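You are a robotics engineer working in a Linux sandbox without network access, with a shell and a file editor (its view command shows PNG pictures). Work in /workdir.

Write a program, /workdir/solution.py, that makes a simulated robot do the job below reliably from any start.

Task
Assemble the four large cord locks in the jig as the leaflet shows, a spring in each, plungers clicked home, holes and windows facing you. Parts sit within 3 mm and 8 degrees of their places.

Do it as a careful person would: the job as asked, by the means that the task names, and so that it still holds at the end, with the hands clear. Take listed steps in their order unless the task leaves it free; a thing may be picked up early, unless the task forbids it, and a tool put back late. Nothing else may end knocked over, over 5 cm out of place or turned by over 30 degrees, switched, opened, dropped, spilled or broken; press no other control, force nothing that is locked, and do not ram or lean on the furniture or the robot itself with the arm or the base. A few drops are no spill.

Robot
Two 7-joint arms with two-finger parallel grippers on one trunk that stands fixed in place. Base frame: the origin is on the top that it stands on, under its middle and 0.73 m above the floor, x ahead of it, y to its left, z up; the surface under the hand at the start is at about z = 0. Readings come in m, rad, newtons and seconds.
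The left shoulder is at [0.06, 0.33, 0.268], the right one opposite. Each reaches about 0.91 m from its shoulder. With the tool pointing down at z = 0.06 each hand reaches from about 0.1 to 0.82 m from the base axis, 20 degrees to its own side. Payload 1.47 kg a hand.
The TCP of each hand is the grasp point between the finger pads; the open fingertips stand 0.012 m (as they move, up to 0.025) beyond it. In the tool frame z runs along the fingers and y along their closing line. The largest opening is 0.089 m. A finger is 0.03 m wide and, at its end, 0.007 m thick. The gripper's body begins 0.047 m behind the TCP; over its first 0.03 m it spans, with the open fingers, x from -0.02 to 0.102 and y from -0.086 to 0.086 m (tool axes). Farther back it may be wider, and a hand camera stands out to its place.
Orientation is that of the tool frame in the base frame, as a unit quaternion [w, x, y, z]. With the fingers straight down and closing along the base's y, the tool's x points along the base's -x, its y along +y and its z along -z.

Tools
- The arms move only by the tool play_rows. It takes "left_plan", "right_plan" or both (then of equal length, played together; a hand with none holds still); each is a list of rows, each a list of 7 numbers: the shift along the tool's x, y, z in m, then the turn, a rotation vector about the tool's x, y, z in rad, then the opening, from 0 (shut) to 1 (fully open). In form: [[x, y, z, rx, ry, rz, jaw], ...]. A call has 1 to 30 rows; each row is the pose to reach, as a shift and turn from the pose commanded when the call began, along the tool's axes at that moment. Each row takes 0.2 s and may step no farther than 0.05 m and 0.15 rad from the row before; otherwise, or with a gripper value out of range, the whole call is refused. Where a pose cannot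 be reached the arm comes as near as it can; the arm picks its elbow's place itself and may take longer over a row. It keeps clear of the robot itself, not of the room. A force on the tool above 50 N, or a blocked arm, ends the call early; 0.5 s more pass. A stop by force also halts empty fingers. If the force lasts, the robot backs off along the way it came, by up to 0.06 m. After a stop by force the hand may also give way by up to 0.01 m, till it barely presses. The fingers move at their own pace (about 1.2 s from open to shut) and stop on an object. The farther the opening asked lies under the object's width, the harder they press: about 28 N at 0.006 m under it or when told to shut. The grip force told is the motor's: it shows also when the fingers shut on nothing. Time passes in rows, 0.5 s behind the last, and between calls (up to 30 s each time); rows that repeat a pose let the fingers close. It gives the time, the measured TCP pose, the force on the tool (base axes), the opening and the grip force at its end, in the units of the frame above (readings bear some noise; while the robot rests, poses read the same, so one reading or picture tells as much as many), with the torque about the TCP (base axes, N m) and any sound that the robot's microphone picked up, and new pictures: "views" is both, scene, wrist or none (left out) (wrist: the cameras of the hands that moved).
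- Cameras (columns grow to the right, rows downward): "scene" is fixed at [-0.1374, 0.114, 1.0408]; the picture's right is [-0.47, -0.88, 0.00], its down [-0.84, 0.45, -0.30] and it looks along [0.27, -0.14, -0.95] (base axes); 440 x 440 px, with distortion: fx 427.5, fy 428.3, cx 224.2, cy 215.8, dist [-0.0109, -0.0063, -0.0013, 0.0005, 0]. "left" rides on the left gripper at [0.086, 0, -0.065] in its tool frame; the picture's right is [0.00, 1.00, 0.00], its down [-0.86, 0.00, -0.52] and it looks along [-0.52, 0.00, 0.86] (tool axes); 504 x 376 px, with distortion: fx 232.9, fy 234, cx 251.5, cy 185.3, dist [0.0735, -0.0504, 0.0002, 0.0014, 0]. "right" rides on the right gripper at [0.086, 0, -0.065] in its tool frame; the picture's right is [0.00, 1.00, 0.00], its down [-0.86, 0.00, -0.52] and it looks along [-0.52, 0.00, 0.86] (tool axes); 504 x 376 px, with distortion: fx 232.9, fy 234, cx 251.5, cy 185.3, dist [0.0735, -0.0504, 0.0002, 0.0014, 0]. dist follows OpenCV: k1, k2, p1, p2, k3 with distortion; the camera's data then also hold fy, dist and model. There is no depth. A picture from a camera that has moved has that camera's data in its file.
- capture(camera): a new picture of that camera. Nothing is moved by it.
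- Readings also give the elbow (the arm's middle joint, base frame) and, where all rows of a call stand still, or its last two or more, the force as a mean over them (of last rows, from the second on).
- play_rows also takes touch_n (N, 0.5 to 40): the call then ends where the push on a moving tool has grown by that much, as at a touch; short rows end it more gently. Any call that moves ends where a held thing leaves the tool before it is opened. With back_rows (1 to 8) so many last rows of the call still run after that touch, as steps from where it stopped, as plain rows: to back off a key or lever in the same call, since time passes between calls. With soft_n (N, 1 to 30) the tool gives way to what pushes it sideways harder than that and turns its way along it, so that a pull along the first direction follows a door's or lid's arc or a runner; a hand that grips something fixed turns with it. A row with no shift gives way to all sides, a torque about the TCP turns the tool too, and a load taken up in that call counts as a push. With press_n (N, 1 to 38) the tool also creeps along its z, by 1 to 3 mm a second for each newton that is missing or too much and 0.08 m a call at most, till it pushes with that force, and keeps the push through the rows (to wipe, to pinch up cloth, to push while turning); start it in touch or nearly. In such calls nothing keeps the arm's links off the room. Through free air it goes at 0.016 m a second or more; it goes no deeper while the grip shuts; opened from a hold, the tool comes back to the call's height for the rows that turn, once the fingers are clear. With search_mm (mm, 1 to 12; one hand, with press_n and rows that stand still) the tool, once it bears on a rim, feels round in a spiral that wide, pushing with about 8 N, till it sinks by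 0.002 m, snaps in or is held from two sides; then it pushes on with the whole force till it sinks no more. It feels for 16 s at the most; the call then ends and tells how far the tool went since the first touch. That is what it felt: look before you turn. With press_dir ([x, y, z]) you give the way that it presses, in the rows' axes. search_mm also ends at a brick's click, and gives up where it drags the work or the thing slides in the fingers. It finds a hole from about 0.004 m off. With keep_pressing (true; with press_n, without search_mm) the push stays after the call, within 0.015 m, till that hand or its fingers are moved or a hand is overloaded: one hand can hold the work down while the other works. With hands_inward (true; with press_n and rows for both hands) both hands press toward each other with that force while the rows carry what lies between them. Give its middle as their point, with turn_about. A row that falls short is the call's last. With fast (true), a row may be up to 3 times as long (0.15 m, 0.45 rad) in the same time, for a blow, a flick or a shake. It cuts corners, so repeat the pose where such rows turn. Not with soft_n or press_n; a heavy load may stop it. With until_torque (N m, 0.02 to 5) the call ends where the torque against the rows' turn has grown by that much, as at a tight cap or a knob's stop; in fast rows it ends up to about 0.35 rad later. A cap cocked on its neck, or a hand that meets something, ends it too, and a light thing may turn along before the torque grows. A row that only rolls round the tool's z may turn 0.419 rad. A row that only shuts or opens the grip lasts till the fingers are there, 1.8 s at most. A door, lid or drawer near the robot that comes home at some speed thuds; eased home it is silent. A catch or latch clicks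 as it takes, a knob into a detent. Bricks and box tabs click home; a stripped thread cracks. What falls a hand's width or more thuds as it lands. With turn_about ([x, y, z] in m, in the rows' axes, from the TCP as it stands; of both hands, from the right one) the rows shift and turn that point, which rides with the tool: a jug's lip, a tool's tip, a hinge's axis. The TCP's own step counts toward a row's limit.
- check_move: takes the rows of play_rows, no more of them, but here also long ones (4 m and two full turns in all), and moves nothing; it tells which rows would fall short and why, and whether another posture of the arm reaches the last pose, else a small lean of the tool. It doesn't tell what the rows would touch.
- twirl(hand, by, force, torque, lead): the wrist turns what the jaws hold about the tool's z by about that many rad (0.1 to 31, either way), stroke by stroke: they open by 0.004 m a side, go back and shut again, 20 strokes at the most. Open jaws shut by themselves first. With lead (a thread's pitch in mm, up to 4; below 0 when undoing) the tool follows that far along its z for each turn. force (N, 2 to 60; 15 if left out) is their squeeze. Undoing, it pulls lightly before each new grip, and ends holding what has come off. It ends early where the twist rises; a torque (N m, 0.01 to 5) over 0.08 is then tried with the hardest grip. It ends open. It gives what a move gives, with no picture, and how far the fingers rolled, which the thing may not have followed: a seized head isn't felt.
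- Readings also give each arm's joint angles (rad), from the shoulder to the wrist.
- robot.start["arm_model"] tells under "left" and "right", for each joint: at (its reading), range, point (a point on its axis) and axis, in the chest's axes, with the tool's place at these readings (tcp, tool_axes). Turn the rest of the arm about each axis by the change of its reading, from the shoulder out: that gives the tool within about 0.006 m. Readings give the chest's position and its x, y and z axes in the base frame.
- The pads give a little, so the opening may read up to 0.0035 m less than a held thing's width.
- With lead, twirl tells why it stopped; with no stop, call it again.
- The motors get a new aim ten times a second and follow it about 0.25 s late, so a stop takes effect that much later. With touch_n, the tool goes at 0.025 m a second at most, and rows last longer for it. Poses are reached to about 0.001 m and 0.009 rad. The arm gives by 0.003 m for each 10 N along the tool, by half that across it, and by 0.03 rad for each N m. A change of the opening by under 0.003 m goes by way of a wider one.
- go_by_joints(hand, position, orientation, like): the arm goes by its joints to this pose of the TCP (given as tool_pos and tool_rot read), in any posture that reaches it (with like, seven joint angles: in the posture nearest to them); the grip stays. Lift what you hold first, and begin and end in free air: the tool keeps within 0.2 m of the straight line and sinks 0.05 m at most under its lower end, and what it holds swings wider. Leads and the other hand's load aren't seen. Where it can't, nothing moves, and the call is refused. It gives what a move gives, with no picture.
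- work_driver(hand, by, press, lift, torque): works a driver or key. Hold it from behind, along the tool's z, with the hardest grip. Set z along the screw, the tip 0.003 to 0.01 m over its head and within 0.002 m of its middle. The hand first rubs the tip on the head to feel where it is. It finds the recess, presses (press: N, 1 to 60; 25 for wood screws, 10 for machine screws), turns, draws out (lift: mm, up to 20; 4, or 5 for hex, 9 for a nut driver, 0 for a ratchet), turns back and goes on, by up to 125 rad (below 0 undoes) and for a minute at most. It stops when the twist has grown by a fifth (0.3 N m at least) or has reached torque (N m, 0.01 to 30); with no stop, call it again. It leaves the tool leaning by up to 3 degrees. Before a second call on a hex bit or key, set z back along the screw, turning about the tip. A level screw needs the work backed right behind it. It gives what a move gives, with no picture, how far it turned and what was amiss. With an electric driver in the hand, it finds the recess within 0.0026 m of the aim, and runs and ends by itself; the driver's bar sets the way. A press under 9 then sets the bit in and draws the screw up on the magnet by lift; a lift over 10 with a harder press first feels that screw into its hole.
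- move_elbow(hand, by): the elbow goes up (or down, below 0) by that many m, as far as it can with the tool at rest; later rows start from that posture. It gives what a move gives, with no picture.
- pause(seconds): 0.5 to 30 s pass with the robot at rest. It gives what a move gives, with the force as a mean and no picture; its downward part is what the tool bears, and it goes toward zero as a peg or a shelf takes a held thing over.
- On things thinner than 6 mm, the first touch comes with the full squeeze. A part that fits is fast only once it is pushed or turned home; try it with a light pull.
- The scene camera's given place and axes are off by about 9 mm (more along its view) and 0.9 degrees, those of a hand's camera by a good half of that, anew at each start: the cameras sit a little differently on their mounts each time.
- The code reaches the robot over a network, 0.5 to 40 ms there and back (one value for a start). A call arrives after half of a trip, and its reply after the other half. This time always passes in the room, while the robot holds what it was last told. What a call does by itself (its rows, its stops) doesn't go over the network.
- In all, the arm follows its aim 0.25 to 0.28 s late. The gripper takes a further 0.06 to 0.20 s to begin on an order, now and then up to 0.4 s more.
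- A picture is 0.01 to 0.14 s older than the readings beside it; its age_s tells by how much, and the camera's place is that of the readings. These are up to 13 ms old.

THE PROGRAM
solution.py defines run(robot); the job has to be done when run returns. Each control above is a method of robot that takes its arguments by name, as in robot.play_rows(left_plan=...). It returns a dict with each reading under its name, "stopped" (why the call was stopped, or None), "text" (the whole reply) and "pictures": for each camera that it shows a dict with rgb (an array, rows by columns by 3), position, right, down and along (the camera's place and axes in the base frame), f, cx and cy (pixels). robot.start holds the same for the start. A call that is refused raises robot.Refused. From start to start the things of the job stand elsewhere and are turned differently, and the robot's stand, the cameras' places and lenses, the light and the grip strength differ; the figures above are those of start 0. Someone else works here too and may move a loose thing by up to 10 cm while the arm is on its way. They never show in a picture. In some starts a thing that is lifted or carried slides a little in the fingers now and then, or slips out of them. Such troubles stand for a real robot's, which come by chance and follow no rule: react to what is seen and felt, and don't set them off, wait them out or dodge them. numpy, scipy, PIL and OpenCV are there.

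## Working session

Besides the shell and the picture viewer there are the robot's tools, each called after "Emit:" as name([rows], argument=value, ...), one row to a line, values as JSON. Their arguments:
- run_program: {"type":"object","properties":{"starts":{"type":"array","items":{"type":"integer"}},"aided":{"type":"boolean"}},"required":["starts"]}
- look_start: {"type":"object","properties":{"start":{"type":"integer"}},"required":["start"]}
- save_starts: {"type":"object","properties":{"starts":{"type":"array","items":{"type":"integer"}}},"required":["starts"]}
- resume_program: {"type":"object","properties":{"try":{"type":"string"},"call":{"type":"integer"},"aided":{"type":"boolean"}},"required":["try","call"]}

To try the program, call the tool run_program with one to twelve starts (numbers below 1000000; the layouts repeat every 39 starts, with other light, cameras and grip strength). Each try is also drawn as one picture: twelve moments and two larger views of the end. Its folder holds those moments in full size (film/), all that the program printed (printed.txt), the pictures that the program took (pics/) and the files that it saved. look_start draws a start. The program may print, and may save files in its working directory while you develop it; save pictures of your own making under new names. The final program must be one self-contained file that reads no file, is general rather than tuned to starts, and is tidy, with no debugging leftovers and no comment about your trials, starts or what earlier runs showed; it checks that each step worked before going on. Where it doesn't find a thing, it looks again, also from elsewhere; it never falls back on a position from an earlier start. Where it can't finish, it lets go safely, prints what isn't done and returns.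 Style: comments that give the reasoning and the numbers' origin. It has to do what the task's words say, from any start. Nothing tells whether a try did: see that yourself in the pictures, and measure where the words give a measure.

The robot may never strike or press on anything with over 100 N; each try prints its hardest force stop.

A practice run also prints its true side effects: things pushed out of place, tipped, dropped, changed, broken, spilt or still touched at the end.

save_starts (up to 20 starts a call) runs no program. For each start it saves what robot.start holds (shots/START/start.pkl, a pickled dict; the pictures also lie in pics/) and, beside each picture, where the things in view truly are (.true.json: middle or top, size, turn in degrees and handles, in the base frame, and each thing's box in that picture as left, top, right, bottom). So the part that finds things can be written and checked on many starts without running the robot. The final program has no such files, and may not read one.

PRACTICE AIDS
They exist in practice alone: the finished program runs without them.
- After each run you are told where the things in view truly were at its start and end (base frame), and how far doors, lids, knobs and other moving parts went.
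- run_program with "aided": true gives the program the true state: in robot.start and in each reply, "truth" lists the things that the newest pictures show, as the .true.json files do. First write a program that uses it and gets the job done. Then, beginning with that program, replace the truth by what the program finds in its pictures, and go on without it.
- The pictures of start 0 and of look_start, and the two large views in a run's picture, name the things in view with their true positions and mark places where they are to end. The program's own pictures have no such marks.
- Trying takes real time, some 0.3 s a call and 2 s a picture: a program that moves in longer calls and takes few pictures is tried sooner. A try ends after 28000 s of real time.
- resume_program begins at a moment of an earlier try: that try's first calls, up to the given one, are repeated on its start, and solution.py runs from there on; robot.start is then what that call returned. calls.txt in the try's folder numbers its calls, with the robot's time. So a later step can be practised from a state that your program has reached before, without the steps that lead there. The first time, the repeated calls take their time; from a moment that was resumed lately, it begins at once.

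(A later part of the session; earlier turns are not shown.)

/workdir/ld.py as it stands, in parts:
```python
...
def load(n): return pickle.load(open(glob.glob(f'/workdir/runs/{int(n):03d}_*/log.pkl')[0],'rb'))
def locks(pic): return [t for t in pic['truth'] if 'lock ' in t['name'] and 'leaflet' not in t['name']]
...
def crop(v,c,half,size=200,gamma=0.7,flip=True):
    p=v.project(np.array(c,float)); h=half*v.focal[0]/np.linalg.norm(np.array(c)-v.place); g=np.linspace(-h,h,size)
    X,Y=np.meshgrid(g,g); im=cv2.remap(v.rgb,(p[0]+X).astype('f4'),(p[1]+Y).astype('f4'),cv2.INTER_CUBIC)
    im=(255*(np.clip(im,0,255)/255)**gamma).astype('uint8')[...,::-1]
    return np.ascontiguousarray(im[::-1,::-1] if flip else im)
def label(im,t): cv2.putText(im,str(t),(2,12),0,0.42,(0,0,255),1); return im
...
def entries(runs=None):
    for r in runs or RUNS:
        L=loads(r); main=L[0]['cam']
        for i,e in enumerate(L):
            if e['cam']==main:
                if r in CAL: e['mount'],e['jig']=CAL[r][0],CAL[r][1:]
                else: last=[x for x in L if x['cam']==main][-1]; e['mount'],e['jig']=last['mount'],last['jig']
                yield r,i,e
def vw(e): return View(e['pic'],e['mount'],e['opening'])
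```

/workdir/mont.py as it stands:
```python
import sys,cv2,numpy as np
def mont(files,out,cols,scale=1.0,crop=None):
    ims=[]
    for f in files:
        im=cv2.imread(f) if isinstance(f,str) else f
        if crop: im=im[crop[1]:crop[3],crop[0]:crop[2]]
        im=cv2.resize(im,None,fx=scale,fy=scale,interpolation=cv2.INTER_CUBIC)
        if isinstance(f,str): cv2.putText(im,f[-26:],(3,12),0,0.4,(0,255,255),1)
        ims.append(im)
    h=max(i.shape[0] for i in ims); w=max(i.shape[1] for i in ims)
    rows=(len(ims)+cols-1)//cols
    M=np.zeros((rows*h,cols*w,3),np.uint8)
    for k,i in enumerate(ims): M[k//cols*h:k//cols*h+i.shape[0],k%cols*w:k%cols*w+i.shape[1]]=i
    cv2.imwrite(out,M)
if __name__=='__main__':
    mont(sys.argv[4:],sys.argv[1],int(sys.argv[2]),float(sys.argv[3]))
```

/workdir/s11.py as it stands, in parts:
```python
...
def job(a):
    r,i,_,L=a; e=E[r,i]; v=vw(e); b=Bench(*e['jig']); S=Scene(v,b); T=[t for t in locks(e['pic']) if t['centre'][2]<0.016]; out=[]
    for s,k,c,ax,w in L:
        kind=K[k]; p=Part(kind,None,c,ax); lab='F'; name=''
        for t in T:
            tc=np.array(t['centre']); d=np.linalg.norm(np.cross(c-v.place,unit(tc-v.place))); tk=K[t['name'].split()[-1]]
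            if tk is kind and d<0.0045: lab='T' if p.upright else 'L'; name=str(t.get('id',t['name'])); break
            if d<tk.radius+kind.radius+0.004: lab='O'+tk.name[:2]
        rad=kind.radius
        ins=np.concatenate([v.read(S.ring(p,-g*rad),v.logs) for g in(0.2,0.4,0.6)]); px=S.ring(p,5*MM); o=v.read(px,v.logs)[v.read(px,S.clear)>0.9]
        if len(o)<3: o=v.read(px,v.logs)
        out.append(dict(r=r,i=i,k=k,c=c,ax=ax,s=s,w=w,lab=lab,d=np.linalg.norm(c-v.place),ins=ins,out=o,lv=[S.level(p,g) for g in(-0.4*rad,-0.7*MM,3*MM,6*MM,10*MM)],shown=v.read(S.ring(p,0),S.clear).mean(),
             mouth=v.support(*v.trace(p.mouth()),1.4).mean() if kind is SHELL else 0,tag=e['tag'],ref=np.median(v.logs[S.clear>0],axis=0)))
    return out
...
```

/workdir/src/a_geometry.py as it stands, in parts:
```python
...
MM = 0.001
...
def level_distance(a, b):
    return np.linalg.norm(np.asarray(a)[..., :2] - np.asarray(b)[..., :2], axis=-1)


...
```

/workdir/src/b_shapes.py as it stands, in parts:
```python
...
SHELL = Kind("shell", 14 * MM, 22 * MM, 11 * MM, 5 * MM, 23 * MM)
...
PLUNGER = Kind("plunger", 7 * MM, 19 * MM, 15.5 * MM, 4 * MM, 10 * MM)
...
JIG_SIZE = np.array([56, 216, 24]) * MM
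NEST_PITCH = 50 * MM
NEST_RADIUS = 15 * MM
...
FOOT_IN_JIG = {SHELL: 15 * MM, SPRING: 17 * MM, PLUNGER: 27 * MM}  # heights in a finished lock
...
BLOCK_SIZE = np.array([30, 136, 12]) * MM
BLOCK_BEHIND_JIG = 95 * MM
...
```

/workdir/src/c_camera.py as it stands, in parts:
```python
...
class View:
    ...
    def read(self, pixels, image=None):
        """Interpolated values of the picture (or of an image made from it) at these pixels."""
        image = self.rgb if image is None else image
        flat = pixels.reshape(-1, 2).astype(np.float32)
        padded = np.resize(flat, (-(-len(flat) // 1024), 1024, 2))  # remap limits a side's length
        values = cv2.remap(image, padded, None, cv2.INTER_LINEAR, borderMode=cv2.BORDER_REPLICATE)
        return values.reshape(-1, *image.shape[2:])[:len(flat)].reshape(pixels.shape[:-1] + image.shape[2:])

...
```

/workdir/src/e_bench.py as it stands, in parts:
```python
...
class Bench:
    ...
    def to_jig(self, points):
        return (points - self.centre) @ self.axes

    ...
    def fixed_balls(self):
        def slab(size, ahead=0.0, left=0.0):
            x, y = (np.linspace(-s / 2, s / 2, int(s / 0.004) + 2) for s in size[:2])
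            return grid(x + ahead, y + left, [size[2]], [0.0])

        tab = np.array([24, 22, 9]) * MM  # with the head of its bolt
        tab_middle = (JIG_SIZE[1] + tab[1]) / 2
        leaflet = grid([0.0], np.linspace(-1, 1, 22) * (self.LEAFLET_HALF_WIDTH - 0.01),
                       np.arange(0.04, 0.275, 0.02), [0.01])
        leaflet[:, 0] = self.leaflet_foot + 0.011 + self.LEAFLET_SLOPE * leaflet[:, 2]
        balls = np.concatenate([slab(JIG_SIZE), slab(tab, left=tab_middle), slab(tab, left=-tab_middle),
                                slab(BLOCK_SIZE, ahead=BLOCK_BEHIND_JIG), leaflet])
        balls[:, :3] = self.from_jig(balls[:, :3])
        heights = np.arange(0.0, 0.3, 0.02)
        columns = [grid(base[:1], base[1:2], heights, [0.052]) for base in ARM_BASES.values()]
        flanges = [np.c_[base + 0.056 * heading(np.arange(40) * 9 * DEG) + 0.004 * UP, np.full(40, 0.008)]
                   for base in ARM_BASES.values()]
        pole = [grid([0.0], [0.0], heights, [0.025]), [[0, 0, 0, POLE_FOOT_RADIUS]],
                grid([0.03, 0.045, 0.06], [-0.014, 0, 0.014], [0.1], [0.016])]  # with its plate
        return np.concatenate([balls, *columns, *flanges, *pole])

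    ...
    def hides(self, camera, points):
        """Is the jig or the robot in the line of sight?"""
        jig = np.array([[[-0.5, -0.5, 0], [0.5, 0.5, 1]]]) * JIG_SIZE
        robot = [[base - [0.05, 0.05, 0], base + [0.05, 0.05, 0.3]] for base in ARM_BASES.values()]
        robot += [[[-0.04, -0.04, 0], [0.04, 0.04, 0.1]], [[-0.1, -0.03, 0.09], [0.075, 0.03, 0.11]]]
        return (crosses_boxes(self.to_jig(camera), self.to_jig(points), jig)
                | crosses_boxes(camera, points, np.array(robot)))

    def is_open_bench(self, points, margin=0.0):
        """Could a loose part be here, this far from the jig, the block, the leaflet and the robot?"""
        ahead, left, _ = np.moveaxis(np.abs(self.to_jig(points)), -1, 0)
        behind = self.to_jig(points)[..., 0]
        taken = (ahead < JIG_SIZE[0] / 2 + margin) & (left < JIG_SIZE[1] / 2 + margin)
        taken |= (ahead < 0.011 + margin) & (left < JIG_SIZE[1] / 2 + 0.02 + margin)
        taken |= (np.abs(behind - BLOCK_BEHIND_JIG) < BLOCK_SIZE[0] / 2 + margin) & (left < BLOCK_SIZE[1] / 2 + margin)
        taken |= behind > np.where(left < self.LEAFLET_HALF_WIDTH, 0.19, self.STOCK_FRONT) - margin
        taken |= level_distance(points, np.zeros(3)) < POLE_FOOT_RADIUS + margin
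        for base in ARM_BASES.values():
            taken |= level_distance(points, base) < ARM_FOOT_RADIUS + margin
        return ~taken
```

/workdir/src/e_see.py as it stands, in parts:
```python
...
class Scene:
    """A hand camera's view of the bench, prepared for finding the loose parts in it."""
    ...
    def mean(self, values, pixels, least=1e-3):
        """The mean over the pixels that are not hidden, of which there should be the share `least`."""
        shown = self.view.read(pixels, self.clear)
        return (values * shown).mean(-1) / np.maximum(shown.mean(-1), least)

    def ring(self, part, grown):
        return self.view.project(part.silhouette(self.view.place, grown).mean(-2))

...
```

View /workdir/v/a.png

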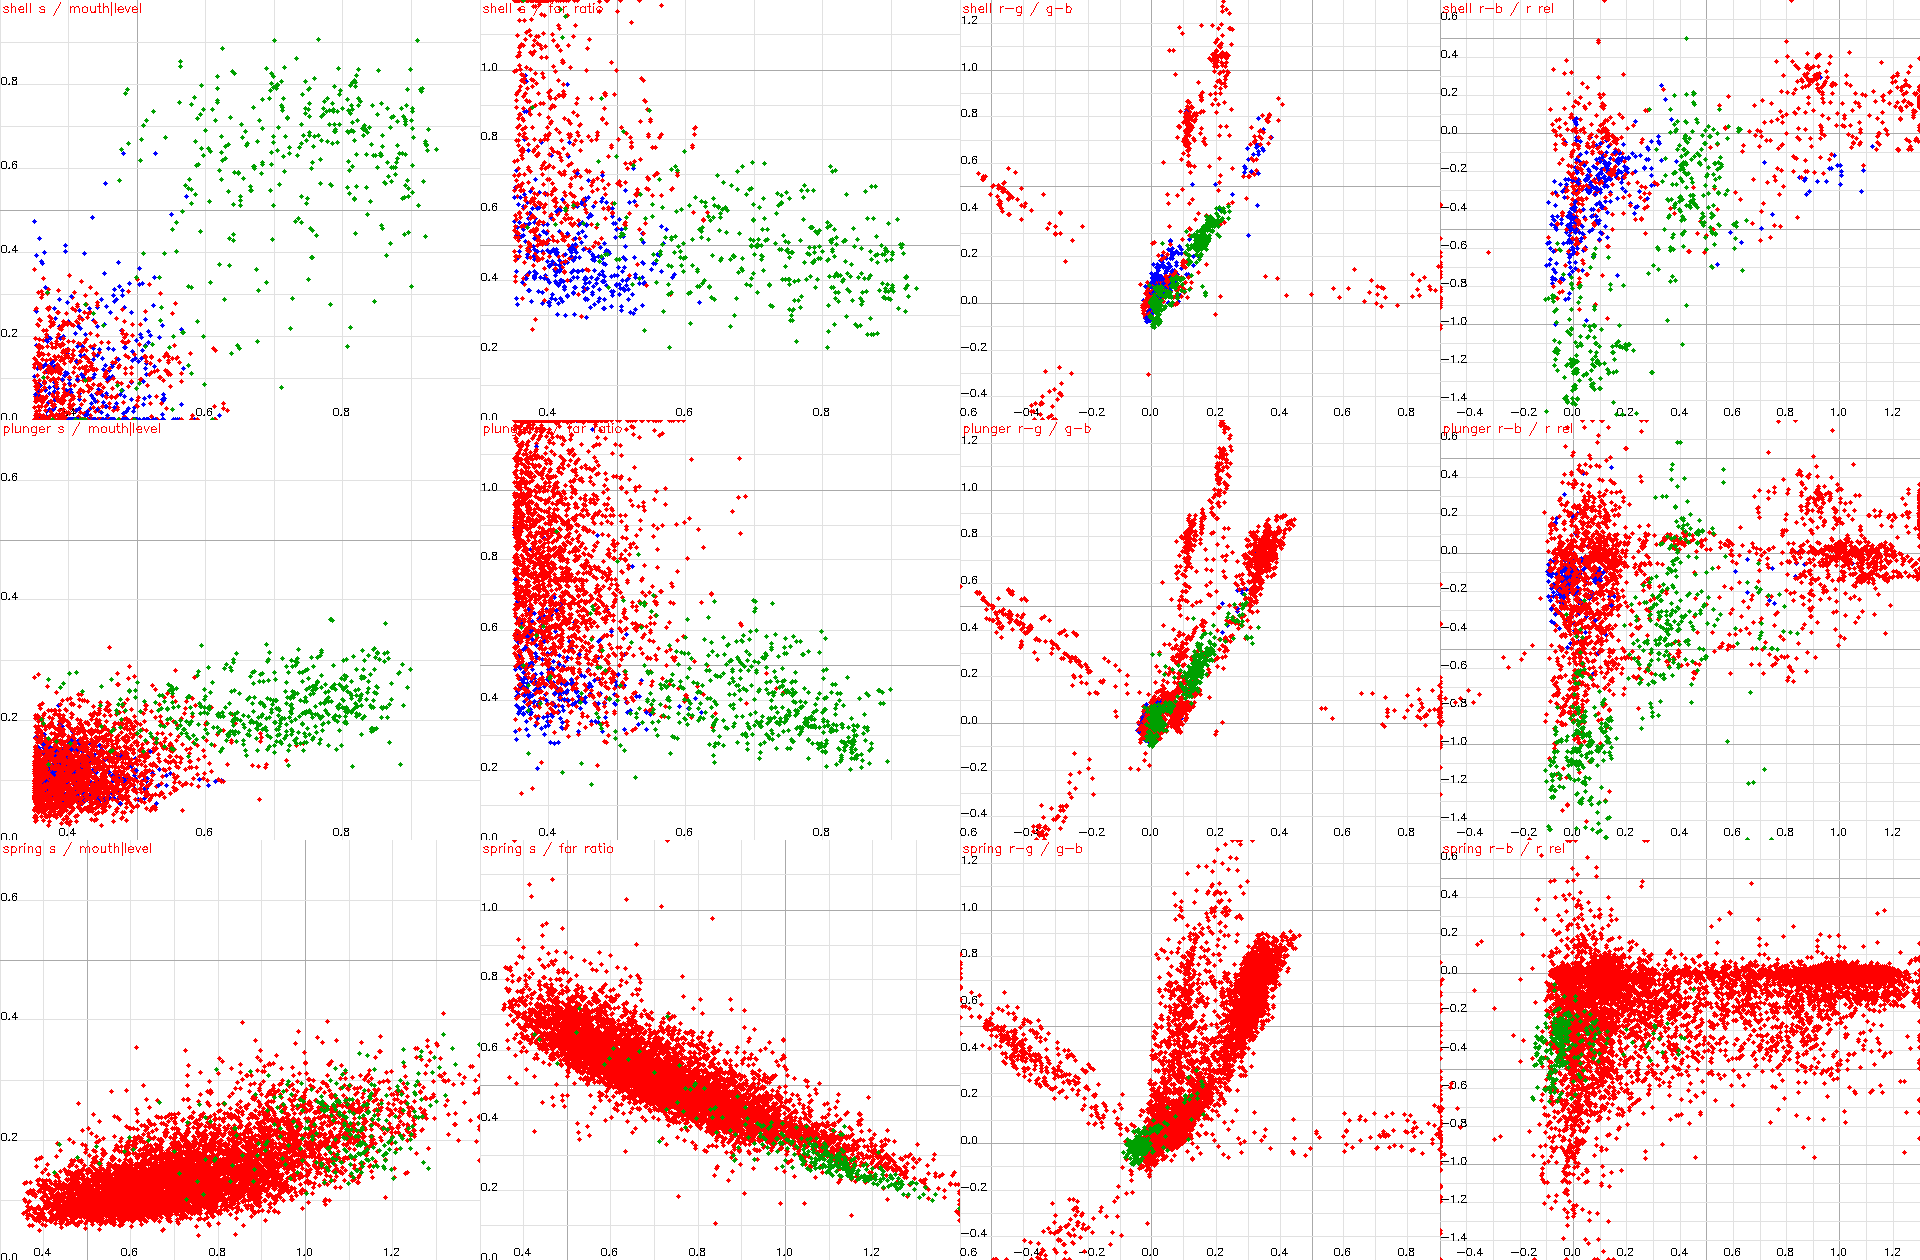

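```bash
cd /workdir && cat > s13.py <<'EOF'
from ld import *
from scipy.optimize import minimize
F=pickle.load(open('feat.pkl','rb')); E={(r,i):e for r,i,e in entries()}
def feats(f):
    ins=np.median(f['ins'],axis=0); out=np.median(f['out'],axis=0); lv=np.array(f['lv']); o=f['out']; rb=o[:,0]-o[:,2]
    return dict(s=f['s'],w=f['w'],mouth=f['mouth'],far=lv[2:4].mean()/lv[:2].mean(),far2=lv[3:].mean(),core=lv[0],rb=ins[0]-ins[2],rg=ins[0]-ins[1],
        drb=np.clip(ins[0]-ins[2]-np.percentile(rb,20),-.15,.15),drg=np.clip(ins[0]-ins[1]-np.percentile(o[:,0]-o[:,1],20),-.08,.08),
        off=abs(ins[0]-ins[1]-0.55*(ins[1]-ins[2])),dark=ins[1]-out[1],adark=abs(ins[1]-out[1]+.3),outdark=min(np.percentile(o[:,1],25)-f['ref'][1],0),outsd=o[:,1].std(),insd=f['ins'][:,1].std(),up=f['ax'][2],shown=f['shown'])
def lr(X,y):
    m,sd=X.mean(0),X.std(0)+1e-9; Z=np.c_[(X-m)/sd,np.ones(len(X))]
    def L(w): z=Z@w; return np.logaddexp(0,-y*z).sum()+.05*w@w, -Z.T@(y/(1+np.exp(np.clip(y*z,-50,50))))+.1*w
    r=minimize(L,np.zeros(Z.shape[1]),jac=True,method='L-BFGS-B'); return r.fun,np.r_[r.x[:-1]/sd,r.x[-1]-(r.x[:-1]*m/sd).sum()]
I=[]
for k in('plunger','spring'):
    G=[f for f in F if f['k']==k and (f['lab'] in 'TF' or (k=='plunger' and f['lab']=='Osp'))]
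    G=[f for f in G if not any(g is not f and g['s']>f['s'] and g['i']==f['i'] and g['r']==f['r'] and np.linalg.norm(g['c']-f['c'])<0.012 for g in G if g['i']==f['i'])]
    D=[feats(f) for f in G]; y=np.array([1 if f['lab']=='T' else -1 for f in G]); names=[n for n in D[0] if n!='up']; ch=[]
    for it in range(6):
        l,n=min((lr(np.array([[d[m] for m in ch+[n]] for d in D]),y)[0],n) for n in names if n not in ch); ch.append(n); X=np.array([[d[m] for m in ch] for d in D]); w=lr(X,y)[1]; z=X@w[:-1]+w[-1]
        print(k,round(l),ch,w.round(1),'miss',(z[y>0]<0).sum(),'/',(y>0).sum(),'fp',(z[y<0]>0).sum(),'| miss@-2',(z[y>0]<-2).sum(),'fp',(z[y<0]>-2).sum())
    for j in list(np.flatnonzero(y<0)[np.argsort(-z[y<0])][:24])+list(np.flatnonzero(y>0)[np.argsort(z[y>0])][:12]):
        f=G[j]; I.append(label(crop(vw(E[f['r'],f['i']]),f['c'],0.03,140,0.8),f"{f['lab']}{z[j]:.1f} {'U' if f['ax'][2]>.9 else 'L'} {f['r'][-2:]} {f['i']} {f['d']*1000:.0f}"))
mont(I,'v/a.png',12)
EOF
python s13.py
```

```text
plunger 313 ['s'] [ 25.7 -15.2] miss 73 / 387 fp 30 | miss@-2 32 fp 163
plunger 223 ['s', 'core'] [ 22.3  25.2 -17.7] miss 41 / 387 fp 27 | miss@-2 15 fp 114
plunger 196 ['s', 'core', 'off'] [ 22.1  26.  -15.3 -17.1] miss 38 / 387 fp 26 | miss@-2 15 fp 93
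plunger 175 ['s', 'core', 'off', 'dark'] [ 22.   24.7 -21.   -3.  -17.7] miss 31 / 387 fp 23 | miss@-2 14 fp 94
plunger 156 ['s', 'core', 'off', 'dark', 'rg'] [ 21.2  30.7 -21.8  -3.4   8.5 -19.3] miss 28 / 387 fp 17 | miss@-2 10 fp 84
plunger 147 ['s', 'core', 'off', 'dark', 'rg', 'far'] [ 20.4  24.3 -22.3  -2.9   9.9  -4.8 -15.1] miss 29 / 387 fp 18 | miss@-2 10 fp 83
spring 636 ['far'] [-17.3   4.1] miss 209 / 262 fp 45 | miss@-2 50 fp 407
spring 499 ['far', 'drg'] [-14.8 -30.2   3.4] miss 125 / 262 fp 67 | miss@-2 41 fp 251
spring 350 ['far', 'drg', 'adark'] [-14.3 -40.6 -13.3   5.2] miss 70 / 262 fp 45 | miss@-2 35 fp 203
spring 320 ['far', 'drg', 'adark', 'outsd'] [-12.3 -36.8 -13.7 -10.    5.8] miss 66 / 262 fp 34 | miss@-2 36 fp 169
spring 290 ['far', 'drg', 'adark', 'outsd', 'core'] [ -6.2 -34.9 -15.4 -13.5  15.    1. ] miss 63 / 262 fp 34 | miss@-2 28 fp 158
spring 260 ['far', 'drg', 'adark', 'outsd', 'core', 'insd'] [ -7.2 -38.5 -15.4  -6.3  25.3 -13.7   1. ] miss 58 / 262 fp 28 | miss@-2 25 fp 120
```

View /workdir/v/a.png

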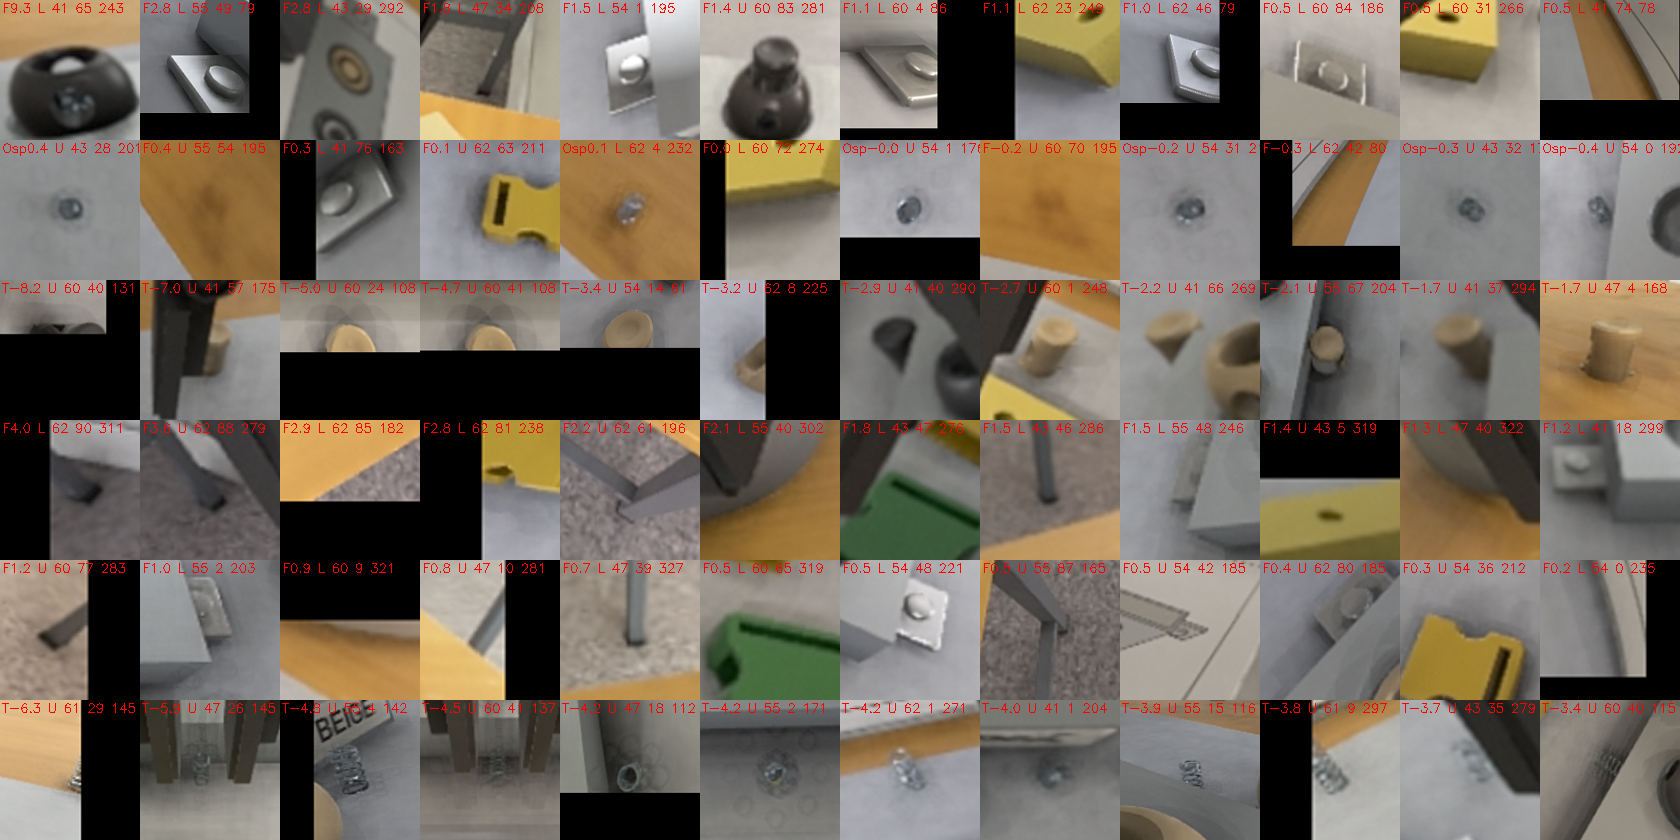

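```bash
cd /workdir && python - <<'EOF'
s=open('src/e_bench.py').read()
s=s.replace('''        """Is the jig or the robot in the line of sight?"""
        jig = np.array([[[-0.5, -0.5, 0], [0.5, 0.5, 1]]]) * JIG_SIZE
''','''        """Is the jig, a lock in it, the block or the robot in the line of sight?"""
        box = np.array([[-0.5, -0.5, 0], [0.5, 0.5, 1]])
        lock = np.array([2 * SHELL.radius, 2 * SHELL.radius, FOOT_IN_JIG[PLUNGER] + PLUNGER.height])
        jig = np.array([box * JIG_SIZE, box * BLOCK_SIZE + [BLOCK_BEHIND_JIG, 0, 0],
                        *(box * lock + self.to_jig(nest.centre) for nest in self.nests if nest.parts)])
''')
s=s.replace("taken |= (ahead < 0.011 + margin) & (left < JIG_SIZE[1] / 2 + 0.02 + margin)","taken |= (ahead < TAB_SIZE[0] / 2 + margin) & (left < JIG_SIZE[1] / 2 + TAB_SIZE[1] + margin)")
s=s.replace("        tab = np.array([24, 22, 9]) * MM  # with the head of its bolt\n        tab_middle = (JIG_SIZE[1] + tab[1]) / 2\n","        tab_middle = (JIG_SIZE[1] + TAB_SIZE[1]) / 2\n").replace("slab(tab,","slab(TAB_SIZE,")
open('src/e_bench.py','w').write(s)
s=open('src/b_shapes.py').read()
s=s.replace("NEST_PITCH =","TAB_SIZE = np.array([24, 22, 9]) * MM  # at each end, with the head of its bolt\nNEST_PITCH =")
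open('src/b_shapes.py','w').write(s)
s=open('s11.py').read()
s=s.replace("S=Scene(v,b);","S=Scene(v,b); g=v.logs.mean(-1); fine=cv2.GaussianBlur(np.abs(cv2.GaussianBlur(g,(0,0),0.5)-cv2.GaussianBlur(g,(0,0),1.5)),(0,0),0.8)\n    for n in b.nests:\n        if any(level_distance(t['centre'],n.centre)<0.01 for t in locks(e['pic'])): n.parts={1:1}\n   ")
s=s.replace("        rad=kind.radius\n","        rad=kind.radius\n        if not b.is_open_bench(c,rad-1.5*MM) or b.hides(v.place,c[None])[0]: continue\n        ip=np.concatenate([S.ring(p,-g*rad) for g in(0.2,0.4,0.6)])\n")
s=s.replace("out.append(dict(","out.append(dict(oin=v.read(ip,S.odd),fin=v.read(ip,fine),fout=v.read(px,fine),oout=v.read(px,S.odd),")
open('s11.py','w').write(s)
s=open('s13.py').read()
s=s.replace("return dict(","return dict(q25=np.percentile(f['oin'],25),fine=np.log(np.percentile(f['fin'],30)+.002),finer=np.log((np.percentile(f['fin'],30)+.002)/(np.percentile(f['fout'],70)+.002)),o80=np.percentile(f['oout'],85),d=f['d'],")
s=s.replace("if f['k']==k and (","if f['k']==k and f['shown']>0.85 and (")
open('s13.py','w').write(s)
EOF
export OMP_NUM_THREADS=1 OPENBLAS_NUM_THREADS=1; python s11.py; python s13.py
```

```text
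plunger 115 ['s'] [ 34.4 -19.5] miss 25 / 320 fp 17 | miss@-2 11 fp 60
plunger 66 ['s', 'q25'] [ 26.9  56.1 -22.3] miss 15 / 320 fp 12 | miss@-2 2 fp 37
plunger 50 ['s', 'q25', 'off'] [ 26.3  62.  -22.9 -21.7] miss 9 / 320 fp 8 | miss@-2 2 fp 27
plunger 43 ['s', 'q25', 'off', 'outdark'] [ 29.9  65.3 -28.5  -3.7 -25.2] miss 7 / 320 fp 7 | miss@-2 1 fp 22
plunger 39 ['s', 'q25', 'off', 'outdark', 'drg'] [ 29.3  64.9 -34.5  -3.9  18.7 -25.4] miss 4 / 320 fp 6 | miss@-2 1 fp 21
plunger 37 ['s', 'q25', 'off', 'outdark', 'drg', 'outsd'] [ 28.3  66.9 -33.2  -6.4  22.4  -7.8 -24.9] miss 3 / 320 fp 7 | miss@-2 1 fp 17
spring 424 ['finer'] [ 3.1 -5.1] miss 132 / 218 fp 40 | miss@-2 29 fp 303
spring 309 ['finer', 'drg'] [  2.9 -30.9  -4.6] miss 65 / 218 fp 44 | miss@-2 22 fp 143
spring 186 ['finer', 'drg', 'adark'] [  2.9 -46.5 -15.5  -2.1] miss 37 / 218 fp 20 | miss@-2 16 fp 109
spring 158 ['finer', 'drg', 'adark', 'off'] [  3.2 -47.7 -14.  -10.2  -1.9] miss 28 / 218 fp 15 | miss@-2 15 fp 92
spring 130 ['finer', 'drg', 'adark', 'off', 'q25'] [  2.5 -45.  -15.8 -13.2  22.7  -4.5] miss 22 / 218 fp 18 | miss@-2 11 fp 66
spring 106 ['finer', 'drg', 'adark', 'off', 'q25', 'insd'] [  2.4 -52.6 -14.8 -11.2  36.3 -16.5  -3.3] miss 20 / 218 fp 10 | miss@-2 10 fp 54
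```

View /workdir/v/a.png

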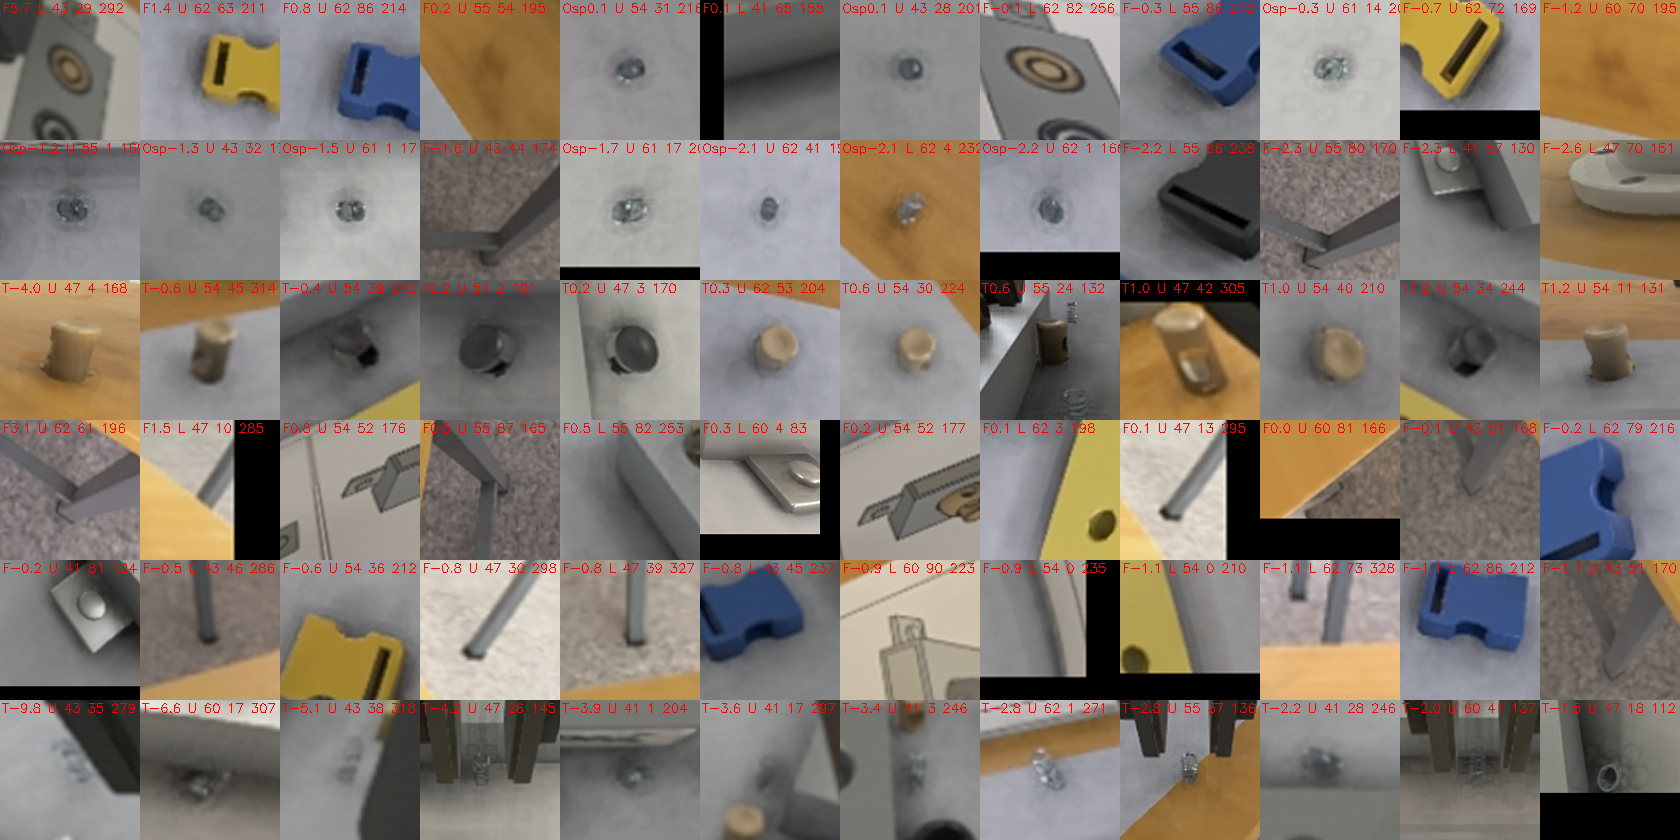

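```bash
cd /workdir && python - <<'EOF'
from ld import *
e=next(entries())[2]; print([t['name'] for t in locks(e['pic'])][:4], locks(e['pic'])[0].keys())
EOF
cat > s14.py <<'EOF'
from ld import *
exec(open('s13.py').read().split('I=[]')[0].replace('from ld import *',''))
for k,ch in(('shell',['s','mouth','q25','off']),('shell',['s','q25','off']),('shell',['s','q25','off','dark']),('plunger',['s','q25','off']),('spring',['finer','drg','adark','off','q25'])):
    G=[f for f in F if f['k']==k and f['shown']>0.85 and (f['lab'] in 'TF' or (k=='plunger' and f['lab']=='Osp') or (k=='shell' and f['lab']!='Osh'))]
    G=[f for f in G if not any(g is not f and g['s']>f['s'] and g['r']==f['r'] and np.linalg.norm(g['c']-f['c'])<0.012 for g in G if g['i']==f['i'])]
    D=[feats(f) for f in G]; y=np.array([1 if f['lab']=='T' else -1 for f in G]); X=np.array([[d[m] for m in ch] for d in D]); l,w=lr(X,y); z=X@w[:-1]+w[-1]
    print(k,round(l),ch,w.round(1),'miss',(z[y>0]<0).sum(),'/',(y>0).sum(),'fp',(z[y<0]>0).sum(),'| miss@-2',(z[y>0]<-2).sum(),'fp',(z[y<0]>-2).sum(), np.percentile(X[y>0],[5,50],axis=0).round(2).tolist())
EOF
python s14.py
```

```text
['large lock shell', 'lock spring', 'large lock shell', 'lock spring'] dict_keys(['name', 'centre', 'size', 'yaw', 'tilt', 'foot_top_z'])
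shell 25 ['s', 'mouth', 'q25', 'off'] [ 22.6   6.4  34.8 -14.7 -18.5] miss 6 / 154 fp 4 | miss@-2 2 fp 10 [[0.56, 0.38, 0.09, 0.0], [0.77, 0.67, 0.14, 0.02]]
shell 35 ['s', 'q25', 'off'] [ 33.1  45.6 -19.8 -23.1] miss 8 / 154 fp 2 | miss@-2 2 fp 25 [[0.56, 0.09, 0.0], [0.77, 0.14, 0.02]]
shell 35 ['s', 'q25', 'off', 'dark'] [ 33.1  46.4 -18.5  -1.5 -23.8] miss 8 / 154 fp 2 | miss@-2 2 fp 26 [[0.56, 0.09, 0.0, -1.28], [0.77, 0.14, 0.02, -0.64]]
plunger 50 ['s', 'q25', 'off'] [ 26.3  62.  -22.9 -21.7] miss 9 / 320 fp 8 | miss@-2 2 fp 27 [[0.54, 0.12, 0.0], [0.73, 0.16, 0.02]]
spring 130 ['finer', 'drg', 'adark', 'off', 'q25'] [  2.5 -45.  -15.8 -13.2  22.7  -4.5] miss 22 / 218 fp 18 | miss@-2 11 fp 66 [[0.43, -0.06, 0.01, 0.0, 0.12], [1.55, -0.03, 0.06, 0.03, 0.18]]
```

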